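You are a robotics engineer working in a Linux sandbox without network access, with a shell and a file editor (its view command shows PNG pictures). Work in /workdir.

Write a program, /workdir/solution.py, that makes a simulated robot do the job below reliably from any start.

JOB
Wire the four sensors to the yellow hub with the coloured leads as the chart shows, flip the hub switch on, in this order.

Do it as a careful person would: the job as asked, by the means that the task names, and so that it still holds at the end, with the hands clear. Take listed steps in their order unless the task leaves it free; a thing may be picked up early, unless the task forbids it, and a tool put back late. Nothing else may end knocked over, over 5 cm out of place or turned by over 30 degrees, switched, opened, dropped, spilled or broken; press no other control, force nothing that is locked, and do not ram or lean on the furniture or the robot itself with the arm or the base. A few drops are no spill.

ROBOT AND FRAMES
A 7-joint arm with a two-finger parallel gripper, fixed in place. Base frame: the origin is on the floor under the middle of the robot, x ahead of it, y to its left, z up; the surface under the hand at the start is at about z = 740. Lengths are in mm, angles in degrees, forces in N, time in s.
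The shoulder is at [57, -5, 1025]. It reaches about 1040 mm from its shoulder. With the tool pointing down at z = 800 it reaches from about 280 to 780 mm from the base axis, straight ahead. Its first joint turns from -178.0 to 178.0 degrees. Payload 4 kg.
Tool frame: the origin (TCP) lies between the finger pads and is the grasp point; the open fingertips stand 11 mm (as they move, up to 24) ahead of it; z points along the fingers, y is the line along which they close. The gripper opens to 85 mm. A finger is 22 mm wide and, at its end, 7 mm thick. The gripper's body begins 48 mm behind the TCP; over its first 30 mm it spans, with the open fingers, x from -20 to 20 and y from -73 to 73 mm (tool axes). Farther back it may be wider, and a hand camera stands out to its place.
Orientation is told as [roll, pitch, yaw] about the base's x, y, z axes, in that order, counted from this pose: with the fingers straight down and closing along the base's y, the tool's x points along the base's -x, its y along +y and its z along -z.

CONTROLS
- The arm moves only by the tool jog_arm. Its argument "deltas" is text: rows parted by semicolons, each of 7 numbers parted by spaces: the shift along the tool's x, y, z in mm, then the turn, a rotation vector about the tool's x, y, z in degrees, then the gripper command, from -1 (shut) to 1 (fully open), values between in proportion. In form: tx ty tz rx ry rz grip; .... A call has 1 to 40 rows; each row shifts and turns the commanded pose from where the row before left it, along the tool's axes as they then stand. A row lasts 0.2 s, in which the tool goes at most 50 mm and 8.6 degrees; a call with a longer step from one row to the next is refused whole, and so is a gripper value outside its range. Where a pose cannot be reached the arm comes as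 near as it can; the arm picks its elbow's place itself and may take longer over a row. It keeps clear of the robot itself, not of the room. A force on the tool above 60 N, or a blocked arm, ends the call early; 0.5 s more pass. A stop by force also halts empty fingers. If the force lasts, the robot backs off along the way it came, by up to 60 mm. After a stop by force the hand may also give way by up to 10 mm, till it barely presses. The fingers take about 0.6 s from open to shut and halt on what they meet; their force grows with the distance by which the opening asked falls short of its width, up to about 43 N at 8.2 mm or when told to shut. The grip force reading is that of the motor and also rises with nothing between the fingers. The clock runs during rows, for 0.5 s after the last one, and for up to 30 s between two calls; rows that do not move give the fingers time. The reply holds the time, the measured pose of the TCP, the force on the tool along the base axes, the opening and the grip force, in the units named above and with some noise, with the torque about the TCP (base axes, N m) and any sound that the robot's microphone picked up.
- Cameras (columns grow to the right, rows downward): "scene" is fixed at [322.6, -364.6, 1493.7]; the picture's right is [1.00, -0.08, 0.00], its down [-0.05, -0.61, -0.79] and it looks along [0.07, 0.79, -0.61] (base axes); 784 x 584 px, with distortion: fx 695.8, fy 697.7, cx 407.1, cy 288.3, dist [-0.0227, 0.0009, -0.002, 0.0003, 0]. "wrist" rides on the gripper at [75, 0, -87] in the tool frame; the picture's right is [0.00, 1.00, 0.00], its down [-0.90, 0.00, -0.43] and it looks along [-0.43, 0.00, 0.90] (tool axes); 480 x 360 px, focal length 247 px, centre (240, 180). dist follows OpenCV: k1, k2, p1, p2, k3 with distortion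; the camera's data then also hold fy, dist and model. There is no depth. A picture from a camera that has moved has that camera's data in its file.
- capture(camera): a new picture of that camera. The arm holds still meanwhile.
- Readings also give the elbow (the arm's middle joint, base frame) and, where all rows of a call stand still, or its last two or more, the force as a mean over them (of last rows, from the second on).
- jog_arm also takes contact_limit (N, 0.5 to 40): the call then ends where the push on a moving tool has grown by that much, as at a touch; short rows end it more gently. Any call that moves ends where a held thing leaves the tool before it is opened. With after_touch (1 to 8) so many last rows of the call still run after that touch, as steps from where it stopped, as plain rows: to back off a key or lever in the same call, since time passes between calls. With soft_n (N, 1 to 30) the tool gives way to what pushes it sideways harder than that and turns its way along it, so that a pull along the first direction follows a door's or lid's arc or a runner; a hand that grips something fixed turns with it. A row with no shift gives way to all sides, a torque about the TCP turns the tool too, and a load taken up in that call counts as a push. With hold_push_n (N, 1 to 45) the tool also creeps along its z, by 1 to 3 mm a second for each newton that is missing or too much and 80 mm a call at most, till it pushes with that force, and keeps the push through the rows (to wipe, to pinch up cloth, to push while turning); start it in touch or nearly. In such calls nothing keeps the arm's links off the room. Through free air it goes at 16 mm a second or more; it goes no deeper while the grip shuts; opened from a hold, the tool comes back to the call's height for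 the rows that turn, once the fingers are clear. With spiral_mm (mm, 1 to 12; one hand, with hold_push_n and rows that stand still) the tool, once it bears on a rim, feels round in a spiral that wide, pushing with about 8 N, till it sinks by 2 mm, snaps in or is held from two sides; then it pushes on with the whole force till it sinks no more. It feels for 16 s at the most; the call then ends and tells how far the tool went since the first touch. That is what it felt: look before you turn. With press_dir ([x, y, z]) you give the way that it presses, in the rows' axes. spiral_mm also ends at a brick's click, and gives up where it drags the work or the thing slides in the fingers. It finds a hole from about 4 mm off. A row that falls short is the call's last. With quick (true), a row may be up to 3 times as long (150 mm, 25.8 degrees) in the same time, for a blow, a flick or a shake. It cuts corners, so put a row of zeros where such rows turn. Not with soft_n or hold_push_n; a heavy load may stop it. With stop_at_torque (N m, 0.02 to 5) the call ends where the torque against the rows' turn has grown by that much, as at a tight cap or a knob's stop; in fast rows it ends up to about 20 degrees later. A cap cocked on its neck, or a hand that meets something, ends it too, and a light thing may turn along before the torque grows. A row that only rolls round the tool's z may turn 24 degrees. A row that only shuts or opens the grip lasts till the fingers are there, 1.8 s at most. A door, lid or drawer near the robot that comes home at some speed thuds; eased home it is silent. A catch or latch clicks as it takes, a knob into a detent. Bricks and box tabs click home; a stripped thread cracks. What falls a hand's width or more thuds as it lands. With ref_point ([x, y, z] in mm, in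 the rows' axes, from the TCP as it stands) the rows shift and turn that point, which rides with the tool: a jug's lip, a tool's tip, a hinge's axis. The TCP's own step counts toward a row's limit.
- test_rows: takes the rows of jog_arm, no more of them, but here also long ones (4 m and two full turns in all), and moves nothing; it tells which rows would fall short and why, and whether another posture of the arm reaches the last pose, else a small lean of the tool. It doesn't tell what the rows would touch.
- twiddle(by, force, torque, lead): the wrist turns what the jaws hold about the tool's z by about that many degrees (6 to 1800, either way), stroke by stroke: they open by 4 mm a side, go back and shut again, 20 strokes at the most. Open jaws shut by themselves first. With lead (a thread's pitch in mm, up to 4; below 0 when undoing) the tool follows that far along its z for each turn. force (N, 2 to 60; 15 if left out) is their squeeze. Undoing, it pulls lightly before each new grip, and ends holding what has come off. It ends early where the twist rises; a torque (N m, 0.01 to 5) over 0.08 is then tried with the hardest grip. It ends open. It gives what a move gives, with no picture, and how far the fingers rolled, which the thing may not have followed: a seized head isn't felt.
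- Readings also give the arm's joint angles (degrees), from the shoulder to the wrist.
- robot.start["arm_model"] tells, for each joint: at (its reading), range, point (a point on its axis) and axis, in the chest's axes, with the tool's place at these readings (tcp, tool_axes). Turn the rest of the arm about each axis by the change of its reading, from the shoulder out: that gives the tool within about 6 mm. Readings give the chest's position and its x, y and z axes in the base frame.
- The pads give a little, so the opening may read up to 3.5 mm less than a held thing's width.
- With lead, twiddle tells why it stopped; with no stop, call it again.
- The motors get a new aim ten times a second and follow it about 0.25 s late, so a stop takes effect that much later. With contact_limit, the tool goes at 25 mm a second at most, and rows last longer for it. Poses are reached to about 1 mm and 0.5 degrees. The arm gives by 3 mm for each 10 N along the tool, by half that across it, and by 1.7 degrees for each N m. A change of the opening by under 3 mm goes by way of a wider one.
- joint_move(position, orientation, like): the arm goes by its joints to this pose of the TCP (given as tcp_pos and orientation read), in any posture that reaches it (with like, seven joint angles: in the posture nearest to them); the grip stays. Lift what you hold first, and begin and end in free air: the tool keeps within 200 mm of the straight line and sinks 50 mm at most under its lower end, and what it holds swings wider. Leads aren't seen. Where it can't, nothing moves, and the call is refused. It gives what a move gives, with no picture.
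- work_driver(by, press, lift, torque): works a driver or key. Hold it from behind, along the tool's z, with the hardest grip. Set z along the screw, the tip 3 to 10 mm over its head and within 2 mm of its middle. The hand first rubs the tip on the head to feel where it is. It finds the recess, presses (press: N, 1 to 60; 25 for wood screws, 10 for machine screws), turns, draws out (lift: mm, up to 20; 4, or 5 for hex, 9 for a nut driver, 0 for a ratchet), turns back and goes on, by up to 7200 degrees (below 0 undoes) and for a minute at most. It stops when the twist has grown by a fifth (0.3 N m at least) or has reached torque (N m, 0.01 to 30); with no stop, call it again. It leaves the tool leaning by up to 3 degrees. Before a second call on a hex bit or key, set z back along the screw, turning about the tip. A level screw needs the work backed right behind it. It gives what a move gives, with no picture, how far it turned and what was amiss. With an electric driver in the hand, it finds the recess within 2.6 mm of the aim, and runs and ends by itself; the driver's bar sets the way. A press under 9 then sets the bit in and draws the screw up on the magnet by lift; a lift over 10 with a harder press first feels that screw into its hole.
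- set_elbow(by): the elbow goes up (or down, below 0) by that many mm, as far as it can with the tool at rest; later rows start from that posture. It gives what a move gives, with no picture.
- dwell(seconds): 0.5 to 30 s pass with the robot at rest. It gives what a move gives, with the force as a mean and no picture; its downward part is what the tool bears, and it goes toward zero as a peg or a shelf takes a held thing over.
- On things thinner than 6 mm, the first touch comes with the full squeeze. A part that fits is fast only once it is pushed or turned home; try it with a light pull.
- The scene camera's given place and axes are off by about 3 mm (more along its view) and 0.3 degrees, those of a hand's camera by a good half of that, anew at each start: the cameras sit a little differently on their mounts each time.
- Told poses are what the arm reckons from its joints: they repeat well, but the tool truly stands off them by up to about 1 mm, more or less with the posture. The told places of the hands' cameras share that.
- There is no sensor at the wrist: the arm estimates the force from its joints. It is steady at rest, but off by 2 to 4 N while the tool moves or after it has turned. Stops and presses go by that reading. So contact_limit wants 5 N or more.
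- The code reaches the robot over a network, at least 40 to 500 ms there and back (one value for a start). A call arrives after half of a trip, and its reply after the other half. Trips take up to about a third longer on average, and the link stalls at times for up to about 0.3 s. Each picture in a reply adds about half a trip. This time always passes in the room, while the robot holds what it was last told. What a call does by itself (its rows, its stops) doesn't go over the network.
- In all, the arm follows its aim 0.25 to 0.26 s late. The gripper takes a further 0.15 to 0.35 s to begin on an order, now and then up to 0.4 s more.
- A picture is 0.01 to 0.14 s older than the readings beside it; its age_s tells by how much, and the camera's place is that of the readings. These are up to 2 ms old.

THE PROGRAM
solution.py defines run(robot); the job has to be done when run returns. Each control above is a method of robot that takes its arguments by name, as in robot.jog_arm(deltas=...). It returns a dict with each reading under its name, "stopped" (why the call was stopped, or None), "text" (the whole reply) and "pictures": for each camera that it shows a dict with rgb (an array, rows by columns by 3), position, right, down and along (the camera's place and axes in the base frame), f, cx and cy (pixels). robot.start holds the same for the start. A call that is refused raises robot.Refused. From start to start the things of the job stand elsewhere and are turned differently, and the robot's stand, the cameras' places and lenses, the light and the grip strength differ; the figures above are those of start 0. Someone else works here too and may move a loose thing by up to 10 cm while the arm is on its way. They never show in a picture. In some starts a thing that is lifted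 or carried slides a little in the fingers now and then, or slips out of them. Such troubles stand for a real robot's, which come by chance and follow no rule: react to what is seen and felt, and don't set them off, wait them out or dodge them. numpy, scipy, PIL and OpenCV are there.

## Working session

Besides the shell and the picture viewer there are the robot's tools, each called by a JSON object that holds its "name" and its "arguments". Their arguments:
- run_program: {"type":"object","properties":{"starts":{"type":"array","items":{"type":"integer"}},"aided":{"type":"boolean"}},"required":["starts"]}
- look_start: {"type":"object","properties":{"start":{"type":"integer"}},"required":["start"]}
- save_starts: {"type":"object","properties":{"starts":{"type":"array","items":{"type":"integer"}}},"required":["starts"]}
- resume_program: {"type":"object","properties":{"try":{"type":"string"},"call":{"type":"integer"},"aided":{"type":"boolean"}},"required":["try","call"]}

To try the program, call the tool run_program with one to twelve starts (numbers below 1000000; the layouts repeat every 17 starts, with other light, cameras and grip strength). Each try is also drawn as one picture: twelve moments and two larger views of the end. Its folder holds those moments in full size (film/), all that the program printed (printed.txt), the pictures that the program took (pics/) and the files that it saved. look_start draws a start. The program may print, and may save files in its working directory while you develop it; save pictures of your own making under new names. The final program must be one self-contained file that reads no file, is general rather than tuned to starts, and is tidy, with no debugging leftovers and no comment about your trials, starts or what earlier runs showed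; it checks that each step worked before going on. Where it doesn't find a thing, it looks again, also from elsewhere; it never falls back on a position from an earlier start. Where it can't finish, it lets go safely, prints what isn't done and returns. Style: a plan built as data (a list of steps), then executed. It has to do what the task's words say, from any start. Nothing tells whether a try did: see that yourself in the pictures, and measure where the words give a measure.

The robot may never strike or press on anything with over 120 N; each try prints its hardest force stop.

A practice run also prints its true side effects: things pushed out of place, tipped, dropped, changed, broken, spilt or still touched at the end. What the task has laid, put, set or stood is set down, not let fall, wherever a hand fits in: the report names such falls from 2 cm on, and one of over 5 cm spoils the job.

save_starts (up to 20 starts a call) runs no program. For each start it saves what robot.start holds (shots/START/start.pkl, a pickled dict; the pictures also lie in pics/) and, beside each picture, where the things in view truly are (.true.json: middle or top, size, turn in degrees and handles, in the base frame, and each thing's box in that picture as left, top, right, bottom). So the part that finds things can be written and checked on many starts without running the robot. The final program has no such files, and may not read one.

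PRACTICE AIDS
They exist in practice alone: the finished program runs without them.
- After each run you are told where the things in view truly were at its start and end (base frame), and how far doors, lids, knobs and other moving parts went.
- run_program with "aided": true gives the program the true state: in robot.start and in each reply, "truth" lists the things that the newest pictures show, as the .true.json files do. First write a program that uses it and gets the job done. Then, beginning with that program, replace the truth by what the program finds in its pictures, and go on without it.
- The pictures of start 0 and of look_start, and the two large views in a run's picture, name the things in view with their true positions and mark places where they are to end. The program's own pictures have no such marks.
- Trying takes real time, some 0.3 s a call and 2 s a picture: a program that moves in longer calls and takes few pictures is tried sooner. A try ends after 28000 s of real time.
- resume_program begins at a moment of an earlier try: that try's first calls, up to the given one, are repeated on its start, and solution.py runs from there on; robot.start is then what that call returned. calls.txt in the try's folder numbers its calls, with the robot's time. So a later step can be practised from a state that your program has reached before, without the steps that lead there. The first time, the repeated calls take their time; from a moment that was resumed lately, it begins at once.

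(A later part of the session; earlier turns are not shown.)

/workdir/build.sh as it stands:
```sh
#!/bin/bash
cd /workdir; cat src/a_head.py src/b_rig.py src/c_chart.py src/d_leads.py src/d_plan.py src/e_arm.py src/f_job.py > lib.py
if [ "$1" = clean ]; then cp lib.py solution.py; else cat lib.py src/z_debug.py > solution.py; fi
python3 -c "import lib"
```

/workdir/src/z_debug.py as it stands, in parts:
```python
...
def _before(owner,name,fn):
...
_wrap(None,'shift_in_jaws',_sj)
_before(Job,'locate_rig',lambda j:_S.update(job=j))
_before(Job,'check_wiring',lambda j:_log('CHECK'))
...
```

```bash
cd /workdir && cat src/a_head.py src/b_rig.py src/c_chart.py src/e_arm.py
```

```text
"""Wire four sensors to the yellow hub as the chart shows, then switch the hub on.

Lengths are in mm, angles in degrees. Most of the work is done in the rig's frame: its origin
is on the table under the hub switch, x points into the sockets, y to the left and z up.
"""
import functools
from dataclasses import dataclass, field, replace
from typing import Callable

import cv2
import numpy as np
from scipy import ndimage
from scipy.optimize import least_squares, minimize
from scipy.spatial import cKDTree
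from scipy.spatial.transform import Rotation

X, Y, Z = np.eye(3)

# The rig. Boxes are given by two opposite corners.
TABLE_Z = 740.0
FACE_X, SOCKET_Z = -27.0, 46.0
SENSORS = {"LOW": 235.0, "MID": 180.0, "HIGH": -180.0, "TOP": -235.0}
PORTS = {str(n): 140.0 - 40.0 * n for n in range(1, 7)}
SOCKETS = {**SENSORS, **PORTS}
RING_RADIUS, HOLE_RADIUS = 9.0, 3.3
HUB_TOP, KNOB_TOP = 80.0, 102.0
KNOB_WIDTH, KNOB_OFF, KNOB_ON = 12.0, 45.0, -45.0
LAMP = (10.0, -75.0, 82.0)
RIG_BOXES = [((FACE_X, -124, 0), (31, 124, HUB_TOP)), ((-20, -20, HUB_TOP), (20, 20, KNOB_TOP)),
             ((18, -290, 0), (70, 290, 60))]
RIG_BOXES += [((FACE_X, y - 15, 27), (20, y + 15, 76)) for y in SENSORS.values()]

# The leads. Places along a plug count from its middle toward its pin.
COLOURS = ("yellow", "blue", "black", "orange")
PLUG_RADIUS, PLUG_HALF, COLLAR_AT, PIN_LENGTH = 7.0, 26.0, 7.0, 10.0
CABLE_RADIUS = 2.0
SEATED_X = FACE_X + PIN_LENGTH - PLUG_HALF

# The hand.
FULL_OPENING = 85.0
TOOL_DOWN = np.diag([-1.0, 1.0, -1.0])


class Trouble(Exception):
    """A step did not work."""


# ---------------------------------------------------------------- geometry

def vec(*values):
    return np.array(values, float)


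def wrap(angle):
    return (angle + 180.0) % 360.0 - 180.0


def heading(yaw, pitch=0.0):
    """Axes whose x points toward `yaw`, raised by `pitch`."""
    cy, sy, cp, sp = (f(np.radians(a)) for a in (yaw, pitch) for f in (np.cos, np.sin))
    return np.array([[cy * cp, -sy, -cy * sp], [sy * cp, cy, -sy * sp], [sp, 0.0, cp]])


def tool_axes(yaw=0.0, lean=0.0):
    """Fingers down and the camera looking toward `yaw`; `lean` tips the wrist back."""
    return heading(yaw, lean) @ TOOL_DOWN


def grid(xs, ys, zs):
    return np.stack(np.meshgrid(xs, ys, zs, indexing="ij"), -1).reshape(-1, 3).astype(float)


def corners(box):
    return grid(*zip(*box))


@dataclass
class Pose:
    at: np.ndarray
    axes: np.ndarray

    def outward(self, points):
        return np.asarray(points) @ self.axes.T + self.at

    def inward(self, points):
        return (np.asarray(points) - self.at) @ self.axes

    def inverse(self):
        return Pose(-self.at @ self.axes, self.axes.T)

    def shifted(self, by):
        return Pose(self.at + by, self.axes)

    def __matmul__(self, other):
        return Pose(self.outward(other.at), self.axes @ other.axes)


BASE = Pose(np.zeros(3), np.eye(3))


def hand_at(x, y, z, yaw=0.0, lean=0.0):
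    return Pose(vec(x, y, z), tool_axes(yaw, lean))


def socket_place(name):
    return vec(FACE_X, SOCKETS[name], SOCKET_Z)


class View:
    """A picture with its camera, placed in a given frame and corrected for its mount."""

    def __init__(self, picture, frame=BASE, mount=BASE):
        told = Pose(np.array(picture["position"], float),
                    np.column_stack([picture[key] for key in ("right", "down", "along")]))
        self.camera = frame.inverse() @ told @ mount
        self.rgb = picture["rgb"]
        self.focal = vec(picture["f"], picture.get("fy", picture["f"]))
        self.centre = vec(picture["cx"], picture["cy"]) - 0.5
        self.radial = np.asarray(picture.get("dist", (0.0, 0.0)))[:2]

    def project(self, points):
        local = self.camera.inward(points)
        flat = local[..., :2] / np.maximum(local[..., 2:], 1.0)
        if self.radial.any():
            flat = flat * self._swell(flat)
        return flat * self.focal + self.centre

    def _swell(self, flat):
        r2 = np.minimum((flat ** 2).sum(-1, keepdims=True), 2.0)
        return 1.0 + self.radial[0] * r2 + self.radial[1] * r2 ** 2

    def rays(self, pixels):
        flat = (np.asarray(pixels, float) - self.centre) / self.focal
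        flat = flat / self._swell(flat)
        return np.concatenate([flat, np.ones_like(flat[..., :1])], -1) @ self.camera.axes.T

    def at_height(self, pixels, z):
        rays = self.rays(pixels)
        return self.camera.at + rays * ((z - self.camera.at[2]) / rays[..., 2])[..., None]

    def sample(self, image, points):
        """The values of `image` where a list or table of points appears; zero outside it."""
        pixels = self.project(points).astype(np.float32)
        table = pixels if pixels.ndim == 3 else pixels[None]
        values = cv2.remap(image, table, None, cv2.INTER_LINEAR)
        return values if pixels.ndim == 3 else values[0]


def ramp(values, low, high):
    return np.clip((values - low) / (high - low), 0.0, 1.0).astype(np.float32)


def polish(score, start, steps):
    """Climbs `score` from `start`; gives the best arguments and their score."""
    simplex = np.vstack([start, start + np.diag(steps)])
    best = minimize(lambda v: -score(v), start, method="Nelder-Mead",
                    options={"initial_simplex": simplex, "xatol": 0.05, "fatol": 1e-4, "maxfev": 300})
    return best.x, -best.fun


# ---------------------------------------------------------------- seeing the rig

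def yellow_and_red(rgb):
    r, g, b = cv2.split(cv2.GaussianBlur(rgb.astype(np.float32), (0, 0), 0.8))
    warmth = (r - b) / (r + 12.0)
    hue = (g - b) / np.maximum(r - b, 1.0)
    return ramp(warmth, 0.35, 0.55) * ramp(hue, 0.5, 0.65), ramp(warmth, 0.25, 0.45) * ramp(hue, 0.22, 0.12)


def find_rig(view):
    """The rig's rough frame, from the hub's yellow lid and the red knob and sensor windows."""
    yellow, red = yellow_and_red(view.rgb)
    red_marks = np.array([(0, 0, KNOB_TOP - 6)] + [(-6, y, 76) for y in SENSORS.values()], float)
    lid = grid((-20, 0, 22), (-116, -100, -60, -40, 40, 60, 80, 100, 116), [HUB_TOP])
    around = np.vstack([grid((-20, 0, 20), (-175, 175), [HUB_TOP]),
                        grid([42], np.linspace(-110, 110, 8), [HUB_TOP]),
                        grid([FACE_X - 12], np.linspace(-110, 110, 8), [0])])
    front = grid([FACE_X], np.linspace(-115, 115, 8), [14])
    hub = np.vstack([lid, front])
    soft_red = cv2.GaussianBlur(cv2.dilate(red, np.ones((3, 3))), (0, 0), 2.0)
    soft_yellow = cv2.GaussianBlur(yellow, (0, 0), 1.5)

    def frame_of(guess):
        return Pose(vec(guess[0], guess[1], TABLE_Z), heading(guess[2]))

    def score(guess):
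        frame = frame_of(guess)
        return (view.sample(soft_yellow, frame.outward(hub)).mean()
                - view.sample(soft_yellow, frame.outward(around)).mean()
                + view.sample(soft_red, frame.outward(red_marks)).mean())

    _, _, stats, middles = cv2.connectedComponentsWithStats((red > 0.4).astype(np.uint8))
    guesses = []
    for blob in 1 + np.argsort(-stats[1:, cv2.CC_STAT_AREA])[:25]:
        for mark in red_marks:
            place = view.at_height(middles[blob], TABLE_Z + mark[2])
            if np.hypot(*place[:2]) < 1100:
                outward = np.degrees(np.arctan2(place[1], place[0]))
                guesses += [vec(*(place - heading(yaw) @ mark)[:2], yaw) for yaw in outward + np.arange(-84, 85, 3)]
    if not guesses:
        return None
    best, quality = polish(score, max(guesses, key=score), (4, 4, 2))
    return frame_of(best) if quality > 1.15 else None


def find_ring(view, place, reach):
    """The pixel of the socket ring within `reach` of `place` on the rig's face, or None."""
    if np.dot(place - view.camera.at, X) < 0.3 * np.linalg.norm(place - view.camera.at):
        return None
    step, half = 0.4, 30
    offsets = step * np.arange(-half - int(reach / step), half + int(reach / step) + 1)
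    patch = place + offsets[None, :, None] * Y + offsets[:, None, None] * Z
    radius = step * np.hypot(*np.mgrid[-half:half + 1, -half:half + 1])
    ring = cv2.GaussianBlur(((radius > HOLE_RADIUS) & (radius < RING_RADIUS)).astype(np.float32), (0, 0), 2.0)
    match = cv2.matchTemplate(view.sample(view.rgb[..., 2].astype(np.float32), patch), ring, cv2.TM_CCOEFF_NORMED)
    row, column = np.unravel_index(match.argmax(), match.shape)
    if match.max() < 0.75 or not (0 < row < len(match) - 1 and 0 < column < len(match) - 1):
        return None
    up, left = (offsets[half + i] + step * 0.5 * (a - c) / min(a - 2 * b + c, -1e-6) for i, (a, b, c) in
                ((row, match[row - 1:row + 2, column]), (column, match[row, column - 1:column + 2])))
    return view.project(place + left * Y + up * Z)


def calibrate(pictures, rough, height_doubt):
    """Fits the rig's frame and the hand camera's mount to the socket rings in several pictures."""
    def unpack(values):
        return (rough @ Pose(values[:3], heading(values[3])),
                Pose(values[4:7], Rotation.from_rotvec(values[7:], degrees=True).as_matrix()))

    def misses(values, sightings):
        return np.concatenate([View(picture, *unpack(values)).project(place) - pixel
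                               for picture, place, pixel in sightings])

    spread = vec(30, 30, height_doubt, 5, 2, 2, 3, 0.2, 0.2, 0.2)
    values = np.zeros(10)
    for reach in (17, 8, 3):
        sightings = [(picture, place, find_ring(View(picture, *unpack(values)), place, reach))
                     for picture in pictures for place in map(socket_place, SOCKETS)]
        sightings = [sighting for sighting in sightings if sighting[2] is not None]
        if len(sightings) < 2 * len(pictures):
            raise Trouble("too few sockets are seen")
        values = least_squares(lambda v: np.concatenate([misses(v, sightings) / 0.5, v / spread]),
                               values, loss="soft_l1").x
    if np.median(np.abs(misses(values, sightings))) > 0.8:
        raise Trouble("the sockets seen do not fit the rig")
    return unpack(values)


def lamp_is_lit(view):
    red, green, blue = view.sample(view.rgb, grid((-2, 2), (-2, 2), [0]) + LAMP).mean(0)
    lid = view.sample(view.rgb, grid((-2, 2), (-16, 16), [0]) + LAMP).mean(0)
    return green > max(1.5 * red, 1.3 * blue, 0.8 * lid[1])


# ---------------------------------------------------------------- reading the chart

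# The share of the paper's red, green and blue that each ink takes away.
INKS = {"yellow": (-0.1, 0.08, 0.7), "blue": (0.7, 0.5, 0.0), "black": (0.7, 0.7, 0.7), "orange": (-0.1, 0.4, 0.7)}
# Where the diagram draws each socket, in widths of its yellow hub, to the left of that hub's middle.
TERMINALS = {"LOW": 0.948, "MID": 0.733, "HIGH": -0.733, "TOP": -0.948,
             **{name: y / 250.0 for name, y in PORTS.items()}}
CHART_PLANE = Pose(vec(200, 0, 133), heading(0, -35))


def ink_below(sheet, middle, along, name, size):
    """The colour of the wire that leaves the diagram's socket `name` downward, or None."""
    down = vec(-along[1], along[0])
    strip = (middle - TERMINALS[name] * size * along + np.linspace(-0.06, 0.06, 19)[None, :, None] * size * along
             + np.linspace(0.1, 0.3, 32)[:, None, None] * size * down)
    strip = cv2.remap(sheet, strip.astype(np.float32), None, cv2.INTER_LINEAR)
    paper = strip[strip.min(2) >= np.percentile(strip.min(2), 80)].mean(0)
    taken = 1.0 - strip / np.maximum(paper, 1.0)
    edge = np.flatnonzero(np.median(taken.max(2), axis=1) < 0.25)
    if len(edge) == 0 or not 2 < edge[0] < 26:
        return None
    wire = ndimage.uniform_filter1d(taken[edge[0] + 2:edge[0] + 6].mean(0), 3, axis=0)
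    wire = wire[np.linalg.norm(wire, axis=1).argmax()]
    if np.linalg.norm(wire) < 0.25:
        return None
    return max(INKS, key=lambda colour: np.dot(wire, INKS[colour]) / np.linalg.norm(INKS[colour]))


def read_wiring(view):
    """The chart's wiring as {colour: (sensor, hub port)}, or None if it is not all legible."""
    points = np.arange(350, -350, -1)[None, :, None] * Y + np.arange(220, -80, -1)[:, None, None] * Z
    sheet = view.sample(view.rgb.astype(np.float32), CHART_PLANE.outward(points))
    block = ndimage.binary_fill_holes(yellow_and_red(sheet)[0] > 0.5).astype(np.uint8)
    block = cv2.morphologyEx(cv2.morphologyEx(block, cv2.MORPH_CLOSE, np.ones((1, 15))),
                             cv2.MORPH_OPEN, np.ones((25, 25)))
    outlines = cv2.findContours(block, cv2.RETR_EXTERNAL, cv2.CHAIN_APPROX_SIMPLE)[0]
    for outline in sorted(outlines, key=cv2.contourArea, reverse=True):
        box = cv2.boxPoints(cv2.minAreaRect(outline)).astype(float)
        side = max(box[1] - box[0], box[2] - box[1], key=np.linalg.norm)
        size = np.linalg.norm(side)
        inks = {name: ink_below(sheet, box.mean(0), side * np.sign(side[0]) / size, name, size) for name in TERMINALS}
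        wiring = {colour: tuple(name for name in TERMINALS if inks[name] == colour) for colour in COLOURS}
        if all(len(ends) == 2 and ends[0] in SENSORS and ends[1] in PORTS for ends in wiring.values()):
            return wiring
    return None


# ---------------------------------------------------------------- the arm

class Arm:
    """Moves the hand through poses given in `frame`, and keeps track of the commanded pose."""

    def __init__(self, robot):
        self.robot = robot
        self.reply = robot.start
        self.frame = self.mount = BASE
        self.aim = self._measured()
        self.opening = min(robot.start["width"], FULL_OPENING)
        self.sounds = ""

    def _measured(self):
        turn = Rotation.from_euler("xyz", self.reply["orientation"], degrees=True)
        return Pose(vec(*self.reply["tcp_pos"]), turn.as_matrix() @ TOOL_DOWN)

    @property
    def pose(self):
        return self.frame.inverse() @ self._measured()

    @property
    def target(self):
        return self.frame.inverse() @ self.aim

    @property
    def force(self):
        return vec(*self.reply["contact_force"]) @ self.frame.axes

    @property
    def width(self):
        return self.reply["width"]

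    def picture(self, camera="wrist"):
        return self.robot.capture(camera=camera)["pictures"][camera]

    def view(self):
        return View(self.picture(), self.frame, self.mount)

    def jog(self, rows, **options):
        """Runs rows of shifts and turns; False if they were cut short."""
        grip = 2.0 * self.opening / FULL_OPENING - 1.0
        for first in range(0, len(rows), 40):
            text = ";".join(" ".join(f"{v:.4f}" for v in (*row, grip)) for row in rows[first:first + 40])
            self.reply = self.robot.jog_arm(deltas=text, **options)
            self.sounds += f" {self.reply.get('heard') or ''}"
            if self.reply["stopped"]:
                self.aim = self._measured()
                return False
        return True

    def push(self, *poses, speed=200.0, **options):
        """Leads the commanded pose along straight lines, whether or not the hand can follow."""
        rows = []
        for pose in poses:
            step = self.target.inverse() @ pose
            turn = Rotation.from_matrix(step.axes).as_rotvec(degrees=True)
            count = int(max(np.linalg.norm(step.at) / (0.2 * speed), np.linalg.norm(turn) / 8.0)) + 1
            rows += [(*Rotation.from_rotvec(-turn * i / count, degrees=True).apply(step.at / count), *turn / count)
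                     for i in range(count)]
            self.aim = self.frame @ pose
        return self.jog(rows + [np.zeros(6)], **options)

    def move(self, *poses, **options):
        """Goes through free air; True if the hand arrived."""
        self.push(*poses, **options)
        if not self._near(self.target, 1.2, 0.6):
            self.jog([np.zeros(6)])
            self.aim = self._measured()
        return self._near(poses[-1], 3.0, 2.0)

    def _near(self, pose, distance, angle):
        miss = pose.inverse() @ self.pose
        return np.linalg.norm(miss.at) < distance and np.degrees(Rotation.from_matrix(miss.axes).magnitude()) < angle

    def reach(self, *poses, **options):
        if not (self.move(*poses, **options) or self._near(poses[-1], 10.0, 5.0) and self.move(poses[-1], **options)):
            raise Trouble("the hand did not get where it was sent")

    def grip(self, opening):
        self.opening = opening
        self.jog([np.zeros(6)] * 2)

    def take_posture(self, pose):
        """Goes to `pose` with the elbow out and the wrist flipped, which leaves the last joint mid-range."""
        goal = self.frame @ pose
        bearing = np.degrees(np.arctan2(goal.at[1], goal.at[0]))
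        angles = Rotation.from_matrix(goal.axes @ TOOL_DOWN).as_euler("xyz", degrees=True)
        try:
            self.reply = self.robot.joint_move(position=goal.at.tolist(), orientation=angles.tolist(),
                                               like=[float(bearing) - 30, 30, -60, 90, -150, -85, -35])
        except self.robot.Refused:
            return False
        self.aim = self._measured()
        return self._near(pose, 5.0, 3.0)
```

```bash
cd /workdir && cat src/d_leads.py src/d_plan.py; cat src/zz_faults.py sm.sh sm.py
```

```text
# ---------------------------------------------------------------- the hand's shape

def fingertip(opening):
    """How far the fingertips stand ahead of the TCP; they swing forward as they close."""
    return np.sqrt(57.5 ** 2 - (opening / 2 - 5.7) ** 2) - 33.3


def hand_boxes(opening):
    """Boxes in the tool's frame round the fingers and their links."""
    tip, pad = fingertip(opening), opening / 2
    parts = [(11, pad, pad + 8, 0, 38), (9, pad, pad + 13, 8, 22), (9, pad, pad + 17, 22, 38),
             (14, pad, pad + 32, 38, 58), (20, pad, pad + 15, 38, 58), (20, 0.6 * pad, pad + 15, 50, 90),
             (14, pad, max(pad + 32, 62), 58, 100)]
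    return [((-half, min(side * inner, side * outer), tip - top), (half, max(side * inner, side * outer), tip - foot))
            for half, inner, outer, foot, top in parts for side in (-1, 1)]


PALM_BOX = ((-38, -44, -150), (38, 44, -62))
CAMERA_BOX = ((30, -25, -125), (100, 25, -70))
WRIST_BOX = ((-47, -47, -350), (85, 47, -130))


def gap_to_boxes(points, boxes):
    """Each point's distance from the nearest box."""
    low, high = np.array(boxes, float).transpose(1, 0, 2)
    outside = np.maximum(np.maximum(low - points[:, None], points[:, None] - high), 0.0)
    return np.linalg.norm(outside, axis=2).min(1)


# ---------------------------------------------------------------- seeing the leads

@dataclass
class Plug:
    colour: str
    at: np.ndarray
    yaw: float
    pitch: float = 0.0
    quality: float = 1.0

    @property
    def pose(self):
        return Pose(self.at, heading(self.yaw, self.pitch))

    @property
    def reversed(self):
        """Whether it points so far from the rig that the hand has to take it back to front."""
        return abs(self.yaw) > 115


def over_plug(places):
    """Points across a plug's top, at these places along it."""
    return np.array([(x, PLUG_RADIUS * np.sin(a), PLUG_RADIUS * np.cos(a)) for x in places for a in (-0.6, 0, 0.6)])


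def plug_pattern():
    """Points on and round a plug, weighted by whether its colour belongs there."""
    body = np.linspace(-12, 4, 7)
    groups = [(grid(body, (-6.2, -5, 5, 6.2), [0]), 0.35), (over_plug((-12, -8, -4, 0)), 0.1), (over_plug((2.5, 4.8)), 0.2),
              (grid((-24, -21, -18), (-2.8, 0, 2.8), [0]), 0.2), (grid((-38, -34, -30), [0], [0]), 0.15),
              (grid(body, (-10.5, -8.5, 8.5, 10.5), [0]), -0.45), (over_plug((7.2, 10)), -0.25),
              (grid((-34, -30, -26, -22), (-6.5, 6.5), [0]), -0.3)]
    points = np.vstack([group for group, _ in groups])
    return points, np.concatenate([np.full(len(group), weight / len(group)) for group, weight in groups])


PLUG_POINTS, PLUG_WEIGHTS = plug_pattern()


class LeadView:
    """A hand camera's view, with how much each pixel looks like each lead."""

    def __init__(self, view, hand, opening):
        self.view = view
        hidden = np.zeros(view.rgb.shape[:2], np.uint8)
        shapes = [hand.outward(corners(box)) for box in hand_boxes(opening) + [((-38, -44, -75), (38, 44, -55))]]
        for shape in shapes + [corners(box) for box in RIG_BOXES + [((60, -600, 0), (300, 600, 0))]]:
            cv2.fillConvexPoly(hidden, cv2.convexHull(self._outline(shape)), 1)
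        self.clear = 1.0 - cv2.dilate(hidden, np.ones((5, 5))).astype(np.float32)

        rgb = cv2.GaussianBlur(view.rgb.astype(np.float32), (0, 0), 0.7)
        bench = grid(np.arange(-260, -30, 8), np.arange(-290, 330, 8), [0])
        bench = view.sample(rgb, bench)[view.sample(self.clear, bench) > 0.99]
        r, g, b = cv2.split(rgb / np.median(bench if len(bench) > 20 else rgb.reshape(-1, 3), axis=0))
        warmth = 3.0 * (r - b) / (r + g + b + 0.3)
        hue = (g - b) / np.maximum(r - b, 0.01)
        wide, middling, narrow = (np.ones((2 * int(half * view.focal[0] / view.camera.at[2] + spare) + 1,) * 2)
                                  for half, spare in ((13, 0), (3.5, 2), (2.0, 0.5)))
        warm, cool = (cv2.morphologyEx(np.maximum(sign * warmth, 0), cv2.MORPH_TOPHAT, wide) for sign in (1, -1))
        self.likeness = {"yellow": ramp(warm, 0.12, 0.7) * ramp(hue, 0.5, 0.6),
                         "orange": ramp(warm, 0.15, 0.8) * ramp(hue, 0.6, 0.5), "blue": ramp(cool, 0.2, 1.0)}

        # Unlike a shadow, a black cable is narrow, and a black plug is cooler in tint than the table.
        coloured = ramp(sum(self.likeness.values()), 0.25, 0.55)
        light = np.maximum(np.maximum(r, g), b)
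        thin, thick = (1.0 - light / np.maximum(cv2.morphologyEx(np.minimum(cv2.medianBlur(light, 3), 1.1),
                                                                 cv2.MORPH_CLOSE, kernel), 0.05)
                       for kernel in (middling, wide))
        tint = ramp(-cv2.GaussianBlur(warmth, (0, 0), 1.0), 0.0, 0.12)
        dark = np.maximum(ramp(thin, 0.15, 0.5) * ramp(light, 0.8, 0.6), ramp(thick + 0.25 * tint, 0.45, 0.75))
        self.likeness["black"] = cv2.morphologyEx(dark * (1.0 - cv2.dilate(coloured, narrow)), cv2.MORPH_CLOSE, narrow)
        self.in_sight = {colour: self.clear * np.clip(1.0 - coloured + 3.0 * self.likeness[colour], 0.0, 1.0)
                         for colour in COLOURS}

    def _outline(self, shape):
        """The pixels of a convex shape's corners, cut off just in front of the camera."""
        depth = self.view.camera.inward(shape)[:, 2] - 10.0
        cuts = [a + (b - a) * da / (da - db) for a, da in zip(shape, depth) if da > 0
                for b, db in zip(shape, depth) if db < 0]
        points = np.array(list(shape[depth >= 0]) + cuts)
        return np.round(self.view.project(points)).astype(np.int32) if len(points) else np.full((1, 2), -9, np.int32)

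    def sample(self, colour, points):
        """The likeness to a lead at these points, and whether they are in clear sight."""
        return self.view.sample(self.likeness[colour], points), self.view.sample(self.in_sight[colour], points)


def plug_score(views, colour, pose):
    points = pose.outward(PLUG_POINTS)
    likeness, clear = np.array([view.sample(colour, points) for view in views]).transpose(1, 0, 2)
    return PLUG_WEIGHTS @ (((likeness * clear).sum(0) + 0.003) / (clear.sum(0) + 0.01))


def resting_height(pitch):
    """The height of a tipped plug's middle, with its low end on the table."""
    return -(PLUG_SKIN @ heading(0, pitch)[2]).min()


def fit_plug(views, colour, at, yaw):
    """Fits a plug lying flat; with several views it may also be tipped by its cable, or rest on something."""
    def fit(make, start, steps):
        best, quality = polish(lambda v: plug_score(views, colour, make(*v).pose), start, steps)
        return replace(make(*best), quality=quality)

    def lying(x, y, turn, pitch=0.0, lift=0.0):
        return Plug(colour, vec(x, y, resting_height(pitch) + abs(lift)), wrap(turn), pitch)

    plug = fit(lying, vec(at[0], at[1], yaw), (2, 2, 6))
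    if len(views) > 1 and plug.quality > 0.25:
        flat = (*plug.at[:2], plug.yaw)
        others = [(fit(lying, vec(*flat, pitch), (1, 1, 3, 4)), 0.03) for pitch in (-12, 8)]
        others.append((fit(lying, vec(*flat, 0, 4), (1, 1, 3, 8, 3)), 0.06))
        plug = max([(plug, 0.0)] + others, key=lambda pair: pair[0].quality - pair[1])[0]
    return plug


def still_there(lead_view, plug):
    """Whether a new view shows the plug on the line where it was found."""
    shift, quality = polish(lambda v: plug_score([lead_view], plug.colour, plug.pose @ BASE.shifted(vec(*v, 0))),
                            np.zeros(2), (2, 2))
    return quality > 0.35 and abs(shift[1]) < 2.5


def shift_in_jaws(view, pose):
    """How far ahead of `pose` a held plug lies, going by where its bright collar begins; 0 if that is not seen."""
    places = np.arange(-30.0, 40.0, 0.5)
    grey = np.log(view.rgb.min(2).astype(np.float32) + 10.0)
    profile = view.sample(grey, pose.outward(over_plug(places))).reshape(len(places), -1).mean(1)
    steps = {places[i] - COLLAR_AT: profile[i + 1:i + 6].mean() - profile[i - 20:i - 1].max() for i in range(20, len(places) - 6)}
    shift = max(steps, key=lambda each: steps[each] - 0.008 * abs(each))
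    return shift if steps[shift] > 0.3 else 0.0


def find_plugs(views, colour):
    """The loose plugs of one colour, best first."""
    spots = []
    for lead_view in views:
        scale = lead_view.view.focal[0] / lead_view.view.camera.at[2]
        bulk = cv2.GaussianBlur(lead_view.likeness[colour] * lead_view.clear, (0, 0), 4.0 * scale)
        rows, columns = np.nonzero((bulk > 0.42) & (bulk == cv2.dilate(bulk, np.ones((int(12 * scale),) * 2))))
        spots += zip(bulk[rows, columns], lead_view.view.at_height(np.column_stack([columns, rows]), PLUG_RADIUS))
    tried, plugs = [], []
    for _, spot in sorted(spots, key=lambda item: -item[0]):
        if len(tried) < 14 and all(np.linalg.norm(spot - other) > 8 for other in tried):
            tried.append(spot)
            guesses = [(spot + ahead * heading(yaw)[:, 0], yaw) for yaw in range(0, 360, 12) for ahead in (0, 6, 12)]
            plugs.append(fit_plug(views, colour, *max(
                guesses, key=lambda guess: plug_score(views, colour, Pose(guess[0], heading(guess[1]))))))
    kept = []
    for plug in sorted(plugs, key=lambda item: -item.quality):
        body = plug.pose.outward(-6 * X)
        if plug.quality > 0.4 and all(np.linalg.norm(body - other.pose.outward(-6 * X)) > 12 for other in kept):
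            kept.append(plug)
    return kept


def trace_lead(views, colour):
    """Points on a lead: each of its pixels, at the height where the other views show the lead too."""
    heights = np.arange(CABLE_RADIUS, 60.0, 1.5)
    clouds = [np.zeros((0, 3))]
    for this in views:
        pixels = np.argwhere(this.likeness[colour] * this.clear > 0.48)[:, ::-1]
        pixels = pixels[::len(pixels) // 2500 + 1]
        if len(pixels) < 20:
            continue
        points = np.stack([this.view.at_height(pixels, z) for z in heights], axis=1)
        agreement = np.mean([likeness * clear + 0.4 * (1.0 - clear) for likeness, clear in
                             (other.sample(colour, points) for other in views if other is not this)], axis=0)
        pooled = agreement[cKDTree(pixels).query(pixels, 20)[1]].mean(1)
        best = (ndimage.gaussian_filter1d(pooled, 1.0, axis=1) - 0.002 * heights).argmax(1)
        each = np.arange(len(pixels))
        clouds.append(points[each, best][agreement[each, best] > 0.38])
    return np.vstack(clouds)


class Bench:
    """What a few views show of the loose plugs and of the leads."""

    def __init__(self, views, seated):
        self.views = views
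        self.seated = {socket: Plug(colour, seated_pose(socket).at, 0.0) for socket, colour in seated.items()}
        self.leads = {colour: trace_lead(views, colour) for colour in COLOURS}
        pixel = np.mean([each.view.camera.at[2] / each.view.focal[0] for each in views])
        self.cable_per_point = pixel ** 2 / (len(views) * 2 * CABLE_RADIUS)
        self.plugs = []
        for colour in COLOURS:
            loose = 2 - list(seated.values()).count(colour)
            if loose:
                self.plugs += [plug for plug in find_plugs(views, colour) if not self._is_seated(plug)][:loose]

    def _is_seated(self, plug):
        """Whether a seated plug of its colour stands before this one in all views that show it."""
        body = plug.pose.outward(-6 * X)
        views = [each.view for each in self.views if each.sample(plug.colour, body[None])[1][0] > 0.5]
        return any(all(np.linalg.norm(view.at_height(view.project(body), SOCKET_Z) - other.at + 8 * X) < 16
                       for view in views) for other in self.seated.values() if other.colour == plug.colour)

    def cables_near(self, plug):
        """The points of cables round a plug, and, in the plug's frame, those of its own cable's start."""
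        foreign = []
        for colour, points in self.leads.items():
            local = plug.pose.inward(points)
            ahead, aside, up = local.T
            itself = (np.abs(aside) < 10.5) & (np.abs(ahead) < PLUG_HALF + 6) & (up < 11)
            tail = (ahead < 0) & (np.abs(aside) < 10.5 + 0.3 * np.maximum(-ahead - PLUG_HALF, 0)) & (up < 11)
            if colour == plug.colour:
                itself |= tail
                own = local[tail]
            elif colour != "black":
                itself &= ahead > 5
            foreign.append(points[~itself & (np.hypot(ahead + 20, aside) < 85)])
        return np.vstack(foreign), own

    def solids(self, plug):
        """Points on the rig and on all plugs but this one."""
        others = [other for other in (*self.plugs, *self.seated.values()) if np.linalg.norm(other.at - plug.at) > 5]
        return np.vstack([RIG_SKIN] + [other.pose.outward(PLUG_SKIN) for other in others])


def seated_pose(socket):
    return BASE.shifted(vec(SEATED_X, SOCKETS[socket], SOCKET_Z))


def shows_seated(lead_view, socket, colour):
    """Whether the view shows the tail of a plug of this colour standing out of the socket."""
    tail = seated_pose(socket).outward(grid(np.arange(-26, -7, 2), [0], [0]))
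    return lead_view.sample(colour, tail)[0].mean() > 0.45


RIG_SKIN = np.vstack([grid(*(np.linspace(a, b, int((b - a) / 6) + 2) for a, b in zip(*box))) for box in RIG_BOXES])
RIG_SKIN = RIG_SKIN[(RIG_SKIN[:, 0] < FACE_X + 1) | (RIG_SKIN[:, 2] > 75) | (np.abs(RIG_SKIN[:, 0] - 18) < 0.5)]
PLUG_SKIN = np.array([(x, radius * np.sin(a), radius * np.cos(a)) for a in np.arange(8) * np.pi / 4 for x, radius in
                      ((-26, 3.5), (-20, 4.5), (-14, 7), (-8, 7), (-2, 7), (4, 7), (10, 7), (16, 7), (21, 2), (26, 2))])


# ---------------------------------------------------------------- choosing a grasp

# Ways to hold a plug: place along it, lean of the hand, height of the fingertips, price.
FIRM_HOLDS = [(-4, 0, 1.3, 0.0), (-8, 0, 1.3, 0.3), (-12, 0, 1.3, 0.9), (-5, 12, 1.1, 0.6), (-9, 12, 1.1, 1.0),
              (-4, 0, 4.6, 1.0), (-9, 0, 4.6, 1.3), (-4, 24, 0.8, 1.5)]
# These only serve to bring a plug to a better place.
TOWING_HOLDS = [(3, 0, 1.3, 2.5), (3, 0, 4.6, 3.0), (11, 0, 1.3, 2.7), (11, 0, 4.6, 3.2), (19, 0, 1.3, 3.2),
                (19, 0, 4.6, 3.7), (-19, 0, 1.3, 3.0), (-17, 24, 0.8, 3.4), (-29, 0, 1.3, 3.2), (-27, 24, 0.8, 3.6),
                (-44, 0, 0.6, 4.0), (-44, 20, 0.5, 4.5), (-60, 0, 0.6, 5.0)]
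SIDESTEP_Z = 2 * PLUG_RADIUS + 2.0


@dataclass
class Grasp:
    plug: Plug
    hand: Pose
    opening: float
    back: float
    firm: bool
    sidestep: float
    doubt: float
    cost: float

    def way_down(self):
        """With a sidestep, the hand comes down beside a hanging cable and pushes it away over the plug."""
        up, aside = -self.hand.axes[:, 2], self.sidestep * self.hand.axes[:, 1]
        over = (SIDESTEP_Z - 1.0) * up / up[2]
        return [self.hand.shifted(by) for by in (55 * up + aside, over + aside, over, 0 * up)]


def grasp_pose(plug, lean, back, aside, floor):
    """The hand round a plug, with the closed fingertips `floor` above the table."""
    axes = tool_axes(plug.yaw + 180, lean) if plug.reversed else tool_axes(plug.yaw, np.clip(lean + plug.pitch, -20, 28))
    point = plug.pose.outward(vec(back, aside, 0))
    sink = (point[2] - floor - 11 * abs(axes[2, 0])) / -axes[2, 2]
    return Pose(point - (fingertip(2 * PLUG_RADIUS) - sink) * axes[:, 2], axes)


def room_for_hand(hand, opening, solids):
    boxes = hand_boxes(opening) + [PALM_BOX, CAMERA_BOX, WRIST_BOX]
    return gap_to_boxes(hand.inward(solids), boxes).min(initial=50.0)


def cable_in_jaws(hand, opening, floor, cables):
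    """How many points of cable the fingers would land on or enclose, with the sidestep that makes this least."""
    x, y, _ = hand.inward(cables).T
    height = cables[:, 2]
    weight = ramp(11 - np.abs(x), -2.0, 1.0) * (ramp(height, 4.0, 8.0) + 0.01 if floor > 2 * CABLE_RADIUS else 1.0)
    y, height, weight = (each[weight > 0] for each in (y, height, weight))
    hanging = ramp(height, SIDESTEP_Z - 1, SIDESTEP_Z + 4)
    sidesteps = np.arange(-45, 46, 3)[:, None]
    edge = opening / 2 + 8
    caught = weight * ((1 - hanging) * ramp(edge - np.abs(y), -2.0, 1.0)
                       + 0.3 * hanging * ramp(edge - np.abs(y - sidesteps), -7.0, 0.0))
    caught = caught.sum(1) + 0.25 * np.abs(sidesteps[:, 0])
    return caught.min(), sidesteps[caught.argmin(), 0]


def plan_grasp(plug, bench, failed):
    """The best way to take a plug, or None if the rig or other plugs leave the hand no room."""
    solids = bench.solids(plug)
    solids = solids[np.linalg.norm((solids - plug.at)[:, :2], axis=1) < 130]
    cables, own = bench.cables_near(plug)
    failed_here = [other for other in failed if np.linalg.norm(other.plug.at - plug.at) < 10]
    grasps = []
    for hold in FIRM_HOLDS + TOWING_HOLDS:
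        back, lean, floor, price = hold
        floor = max(floor, plug.pose.outward(max(back, -PLUG_HALF) * X)[2] - PLUG_RADIUS + 0.5)
        bend = own[np.abs(own[:, 0] - back) < 6, 1]
        aside = np.median(bend) if back < -35 and len(bend) else 0.0
        for opening, shift, extra in ((28, 0, 0.0), (21, 0, 0.3), (21, -2, 0.6), (21, 2, 0.6)):
            hand = grasp_pose(plug, lean, back, aside + shift, floor)
            caught, sidestep = cable_in_jaws(hand, opening, floor, cables)
            doubt = sum(3.0 if np.linalg.norm(hand.at - other.hand.at) < 6 else 1.0 for other in failed_here)
            cost = price + extra + 0.5 * caught * bench.cable_per_point + doubt
            firm = hold in FIRM_HOLDS and not plug.reversed and abs(plug.pitch) < 20
            grasps.append(Grasp(plug, hand, opening, back, firm, sidestep, doubt, cost))
    best = None
    for grasp in sorted(grasps, key=lambda each: each.cost):
        if best and grasp.cost >= best.cost:
            break
        room = min(room_for_hand(hand, grasp.opening, solids) for hand in grasp.way_down()[1::2])
        grasp.cost += 0.3 * max(5 - room, 0)
        if room > 1.5 and not (best and best.cost < grasp.cost):
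            best = grasp
    return best


# ---------------------------------------------------------------- choosing the order

PARKING_PRICE = 2.5


def hindrance(place, socket, other_end):
    """What it adds to the cost of taking a plug at `place` that a lead hangs from `socket` to `other_end`."""
    out = max(SEATED_X - PLUG_HALF - place[0], 0.0)
    aside = abs(place[1] - SOCKETS[socket] - (SOCKETS[other_end] - SOCKETS[socket]) * 0.12 * (out / 90) ** 1.8)
    under_cable = np.interp(aside, (16, 26 + 0.2 * out), (1, 0))
    under_plug = np.interp(aside, (50, 62), (1, 0))
    return (under_cable * np.interp(place[0], (-175, -140, -95, -80, -60), (5.0, 1.0, 0.8, 1.5, 4.0))
            + under_plug * np.interp(place[0], (-90, -75, -55), (0.0, 0.8, 4.0)))


def hindrance_of_leads(place, hanging):
    """The hindrance of all leads that hang from the sockets in `hanging`, {socket: colour}."""
    return sum(hindrance(place, socket, next((end for end in hanging if hanging[end] == colour and end != socket), socket))
               for socket, colour in hanging.items())


def assign_sockets(plugs, open_sockets):
    """{socket: plug}, such that the two ends of a lead need not cross."""
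    assigned = {}
    for colour in COLOURS:
        ends = sorted((plug for plug in plugs if plug.colour == colour), key=lambda plug: plug.at[1])
        sockets = sorted((socket for socket in open_sockets if open_sockets[socket] == colour), key=SOCKETS.get)
        if len(ends) == 1:
            sockets.sort(key=lambda socket: abs(SOCKETS[socket] - ends[0].at[1]))
        assigned.update(zip(sockets, ends))
    return assigned


def choose_move(bench, wiring, seated, failed):
    """The next grasp and its socket, and the grasps of plugs that should first be laid out of that lead's way.

    Of all orders it takes the one in which seated leads least hinder the taking of the remaining plugs.
    """
    plugs = assign_sockets(bench.plugs, {socket: wiring[socket] for socket in wiring if socket not in seated})

    def burden(socket, done):
        return hindrance_of_leads(plugs[socket].at, {each: wiring[each] for each in (*seated, *done)})

    def drag(socket, done):
        first_end = all(wiring[each] != wiring[socket] for each in (*seated, *done))
        return first_end * abs(plugs[socket].at[1] - SOCKETS[socket]) / 300

    @functools.lru_cache(maxsize=None)
    def cost_of_rest(done):
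        return min((min(burden(socket, done), burden(socket, ()) + PARKING_PRICE) + drag(socket, done)
                    + cost_of_rest(done | {socket}) for socket in plugs if socket not in done), default=0.0)

    grasps = {socket: plan_grasp(plug, bench, failed) for socket, plug in plugs.items()}
    costs = {socket: grasp.cost + drag(socket, ()) + cost_of_rest(frozenset([socket]))
             for socket, grasp in grasps.items() if grasp}
    if not costs:
        return None
    first = min(costs, key=costs.get)
    return grasps[first], first, [grasps[socket] for socket in costs if socket != first
                                  and burden(socket, [first]) > burden(socket, ()) + PARKING_PRICE]


def parking_place(plug, bench, wiring):
    """A free place near `plug` to lay it, out of the way of the leads that hang or will hang from the rig."""
    others = np.vstack([points for colour, points in bench.leads.items() if colour != plug.colour] + [bench.solids(plug)])
    clutter = cKDTree(others[others[:, 2] < SIDESTEP_Z + 6, :2])
    leads = {socket: colour for socket, colour in wiring.items() if colour != plug.colour or socket in bench.seated}
    axes = heading(np.sign(plug.yaw) * np.interp(abs(plug.yaw), (0, 20, 110, 130), (0, 20, 45, 70)))
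    span = grid((-30, -15, 0, 15), [0], [0]) @ axes.T

    def cost(place):
        room = clutter.query((place + span)[:, :2], 6)[0][:, -1].min()
        distance = np.linalg.norm(place - plug.at)
        return 0.25 * max(28 - room, 0) + hindrance_of_leads(place, leads) + distance / 80 + 0.1 * max(30 - distance, 0)

    return Pose(min(grid((-100, -115, -130, -150), np.arange(-240, 241, 10), [PLUG_RADIUS]), key=cost), axes)



# fault injection for testing recovery
_rng=np.random.default_rng()
_push=Arm.push
def _faulty(arm,*poses,speed=200.0,**o):
    if speed==70 and _rng.random()<0.3:
        k=int(_rng.integers(2,6)); f=_rng.random() if _rng.random()<.7 else 1.0
        a,b=poses[k-1],poses[k]
        R=Rotation.from_rotvec(f*Rotation.from_matrix(a.axes.T@b.axes).as_rotvec()).as_matrix()
        _push(arm,*poses[:k],Pose(a.at+f*(b.at-a.at),a.axes@R),speed=speed)
        arm.opening=24; arm.jog([np.zeros(6)]*2); arm.opening=0; arm.jog([np.zeros(6)]*2)
        _log(f'NOTE DROP{arm.pose.at[:2].round()}')
        arm.aim=arm._measured(); return False
    return _push(arm,*poses,speed=speed,**o)
Arm.push=_faulty
_ins=Job.insert
def _fi(job,held,socket):
    if _rng.random()<0.3:
        d=_rng.normal(0,3,2); a=_rng.normal(0,3)
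        held=held@Pose(vec(d[0],0,d[1]),heading(0,a)); _log(f'NOTE SLIDE{d}{a:.0f}')
    return _ins(job,held,socket)
Job.insert=_fi
python3 sm.py "$@" | sed -E ':a; s/\| #[0-9]+ [a-z]+>[A-Z0-9]+( \||$)/|/; ta' | sed -E 's/\| *$//'
import sys,re,glob
from rec import *
for run in sorted(sum((glob.glob(f'runs/{a}') for a in sys.argv[1:]),[]),key=lambda r:(r[5:8],int(r.split('start')[1]))):
    out=[]
    for l in open(run+'/log.txt'):
        if l.startswith('HANDLE'): out.append('| '+l.split()[0][6:]+' '+l.split()[1][:3]+'>'+l.split()[-1].replace('None','P'))
        elif l.startswith('  take'):
            m=re.search(r'back (\S+) side (\S+) cost (\S+)',l)
            if float(m[3])>1.5: out.append(f'b{m[1]},c{m[3]}')
        elif l.startswith('!!'): out.append('!!'+' '.join(l.split()[4:]))
        elif 'park at' in l: out.append('park')
        elif 'spiral' in l: out.append('SPIRAL')
        elif 'inserted False' in l: out.append('NOT-IN')
        elif 'inserted True' in l:
            v=np.array(l.split('[')[1].strip(']\n').split(),float)
            if np.abs(v).max()>1.9: out.append(f'in{v}')
        elif l.startswith('NOTE'): out.append(l[5:].strip())
        for w in ('pop','thud','crack'):
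            if 'jog#' in l and w in l.split(']')[-1].split('stopped')[0]: out.append(w.upper())
    print(run[5:],' '.join(out))
    r=Rec(run); last=None; o=[]
    for n,v in r.V.items():
        if v['width']<20 and v['truth']:
            hand=Pose(*v['hand']); c,at,yaw,tilt=min(r.truth(n),key=lambda t:np.linalg.norm(t[1]-hand.outward(18*Z)))
            h=hand.inward(at)
            if last and n-last[0]<6 and (np.linalg.norm(h-last[1])>1.7 or abs(tilt-last[2])>2): o.append(f'#{n}{h-last[1]}t{tilt}')
            last=(n,h,tilt)
    if o: print('    slides',' '.join(o))
```

```bash
cd /workdir && python3 - <<'E'
s=open('src/z_debug.py').read()
s=s.replace("_before(Job,'locate_rig',lambda j:_S.update(job=j))","_before(Job,'scan',lambda j,*a:_S.update(job=j))")
open('src/z_debug.py','w').write(s)
E
./build.sh && python3 -c "import solution" && rm -f log.txt; echo ok
```

```text
ok
```

{"name": "run_program", "arguments": {"starts": [17], "aided": true}}

```text
start 17: the program ran to its end; ended at 504 s after 299 calls; force stops 0; side effects: none; picture: runs/013_start17/film.png
truly, at the start (base frame, mm): yellow lead middle [115.0, 454.0, 743.0]; yellow plug middle [204.0, 549.0, 747.0], turned -55.0 degrees; yellow plug middle [236.0, 505.0, 747.0], turned -55.0 degrees; black lead middle [332.0, 182.0, 743.0]; black plug middle [364.0, 308.0, 747.0], turned -25.0 degrees; black plug middle [413.0, 285.0, 747.0], turned -25.0 degrees; orange lead middle [436.0, 142.0, 743.0]; orange plug middle [494.0, 260.0, 747.0], turned -39.0 degrees; orange plug middle [536.0, 226.0, 747.0], turned -39.0 degrees; blue lead middle [287.0, 331.0, 743.0]; blue plug middle [344.0, 448.0, 747.0], turned -38.0 degrees; blue plug middle [386.0, 415.0, 747.0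], turned -38.0 degrees; hub switch middle [454.0, 454.0, 831.0], turned to 0.0 degrees (shut 0.0, open 90.0)
truly, at the end (base frame, mm): yellow lead middle [246.0, 433.0, 761.0]; yellow plug middle [257.0, 589.0, 785.0], turned -45.0 degrees; yellow plug middle [409.0, 438.0, 785.0], turned -46.0 degrees; black lead middle [385.0, 298.0, 762.0]; black plug middle [381.0, 466.0, 785.0], turned -45.0 degrees; black plug middle [551.0, 296.0, 785.0], turned -44.0 degrees; orange lead middle [451.0, 219.0, 761.0]; orange plug middle [494.0, 353.0, 785.0], turned -45.0 degrees; orange plug middle [590.0, 257.0, 785.0], turned -45.0 degrees; blue lead middle [296.0, 388.0, 762.0]; blue plug middle [296.0, 551.0, 785.0], turned -45.0 degrees; blue plug middle [466.0, 381.0, 785.0], turned -45.0 degrees; hub switch middle [454.0, 454.0, 831.0], turned to 90.0 degrees (shut 0.0, open 90.0); wiring chart middle [654.0, 542.0, 873.0], turned -47.0 degrees
truly, parts that move: hub switch turns from 0 (shut) to 90 (open) degrees: 0 at the start, 0 to 90 on the way, 90 at the end
The chart shows yellow: LOW to 3, blue: MID to 5, black: HIGH to 2, orange: TOP to 6
Done: the sensors are wired as the chart shows and the hub is switched on.
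```

```bash
cd /workdir && ./sm.sh '013*'; grep -E "shift|inserted" runs/013_start17/log.txt | tr '\n' ' '
```

```text
013_start17 | #211 blu>P b-29,c3.4 park 
  shift -0.5   shift 0.5   inserted True [-0.3  0.2 -0.6]   shift -0.5   shift 0.0   inserted True [ 0.7 -0.2 -1.3]   shift 0.5   shift 0.0   inserted True [ 0.5  0.1 -1.4]   shift 0.0   shift 0.0   inserted True [ 0.4  0.2 -1.2]   shift -0.5   shift -0.5   inserted True [-0.3  0.2 -0.9]   shift -1.0   shift 0.0   inserted True [-0.3  0.2 -0.6]   shift -1.0   shift 0.0   inserted True [-0.5  0.1 -0.5]   shift -0.5   shift 0.0   inserted True [ 0.6  0.1 -1.1] 
```

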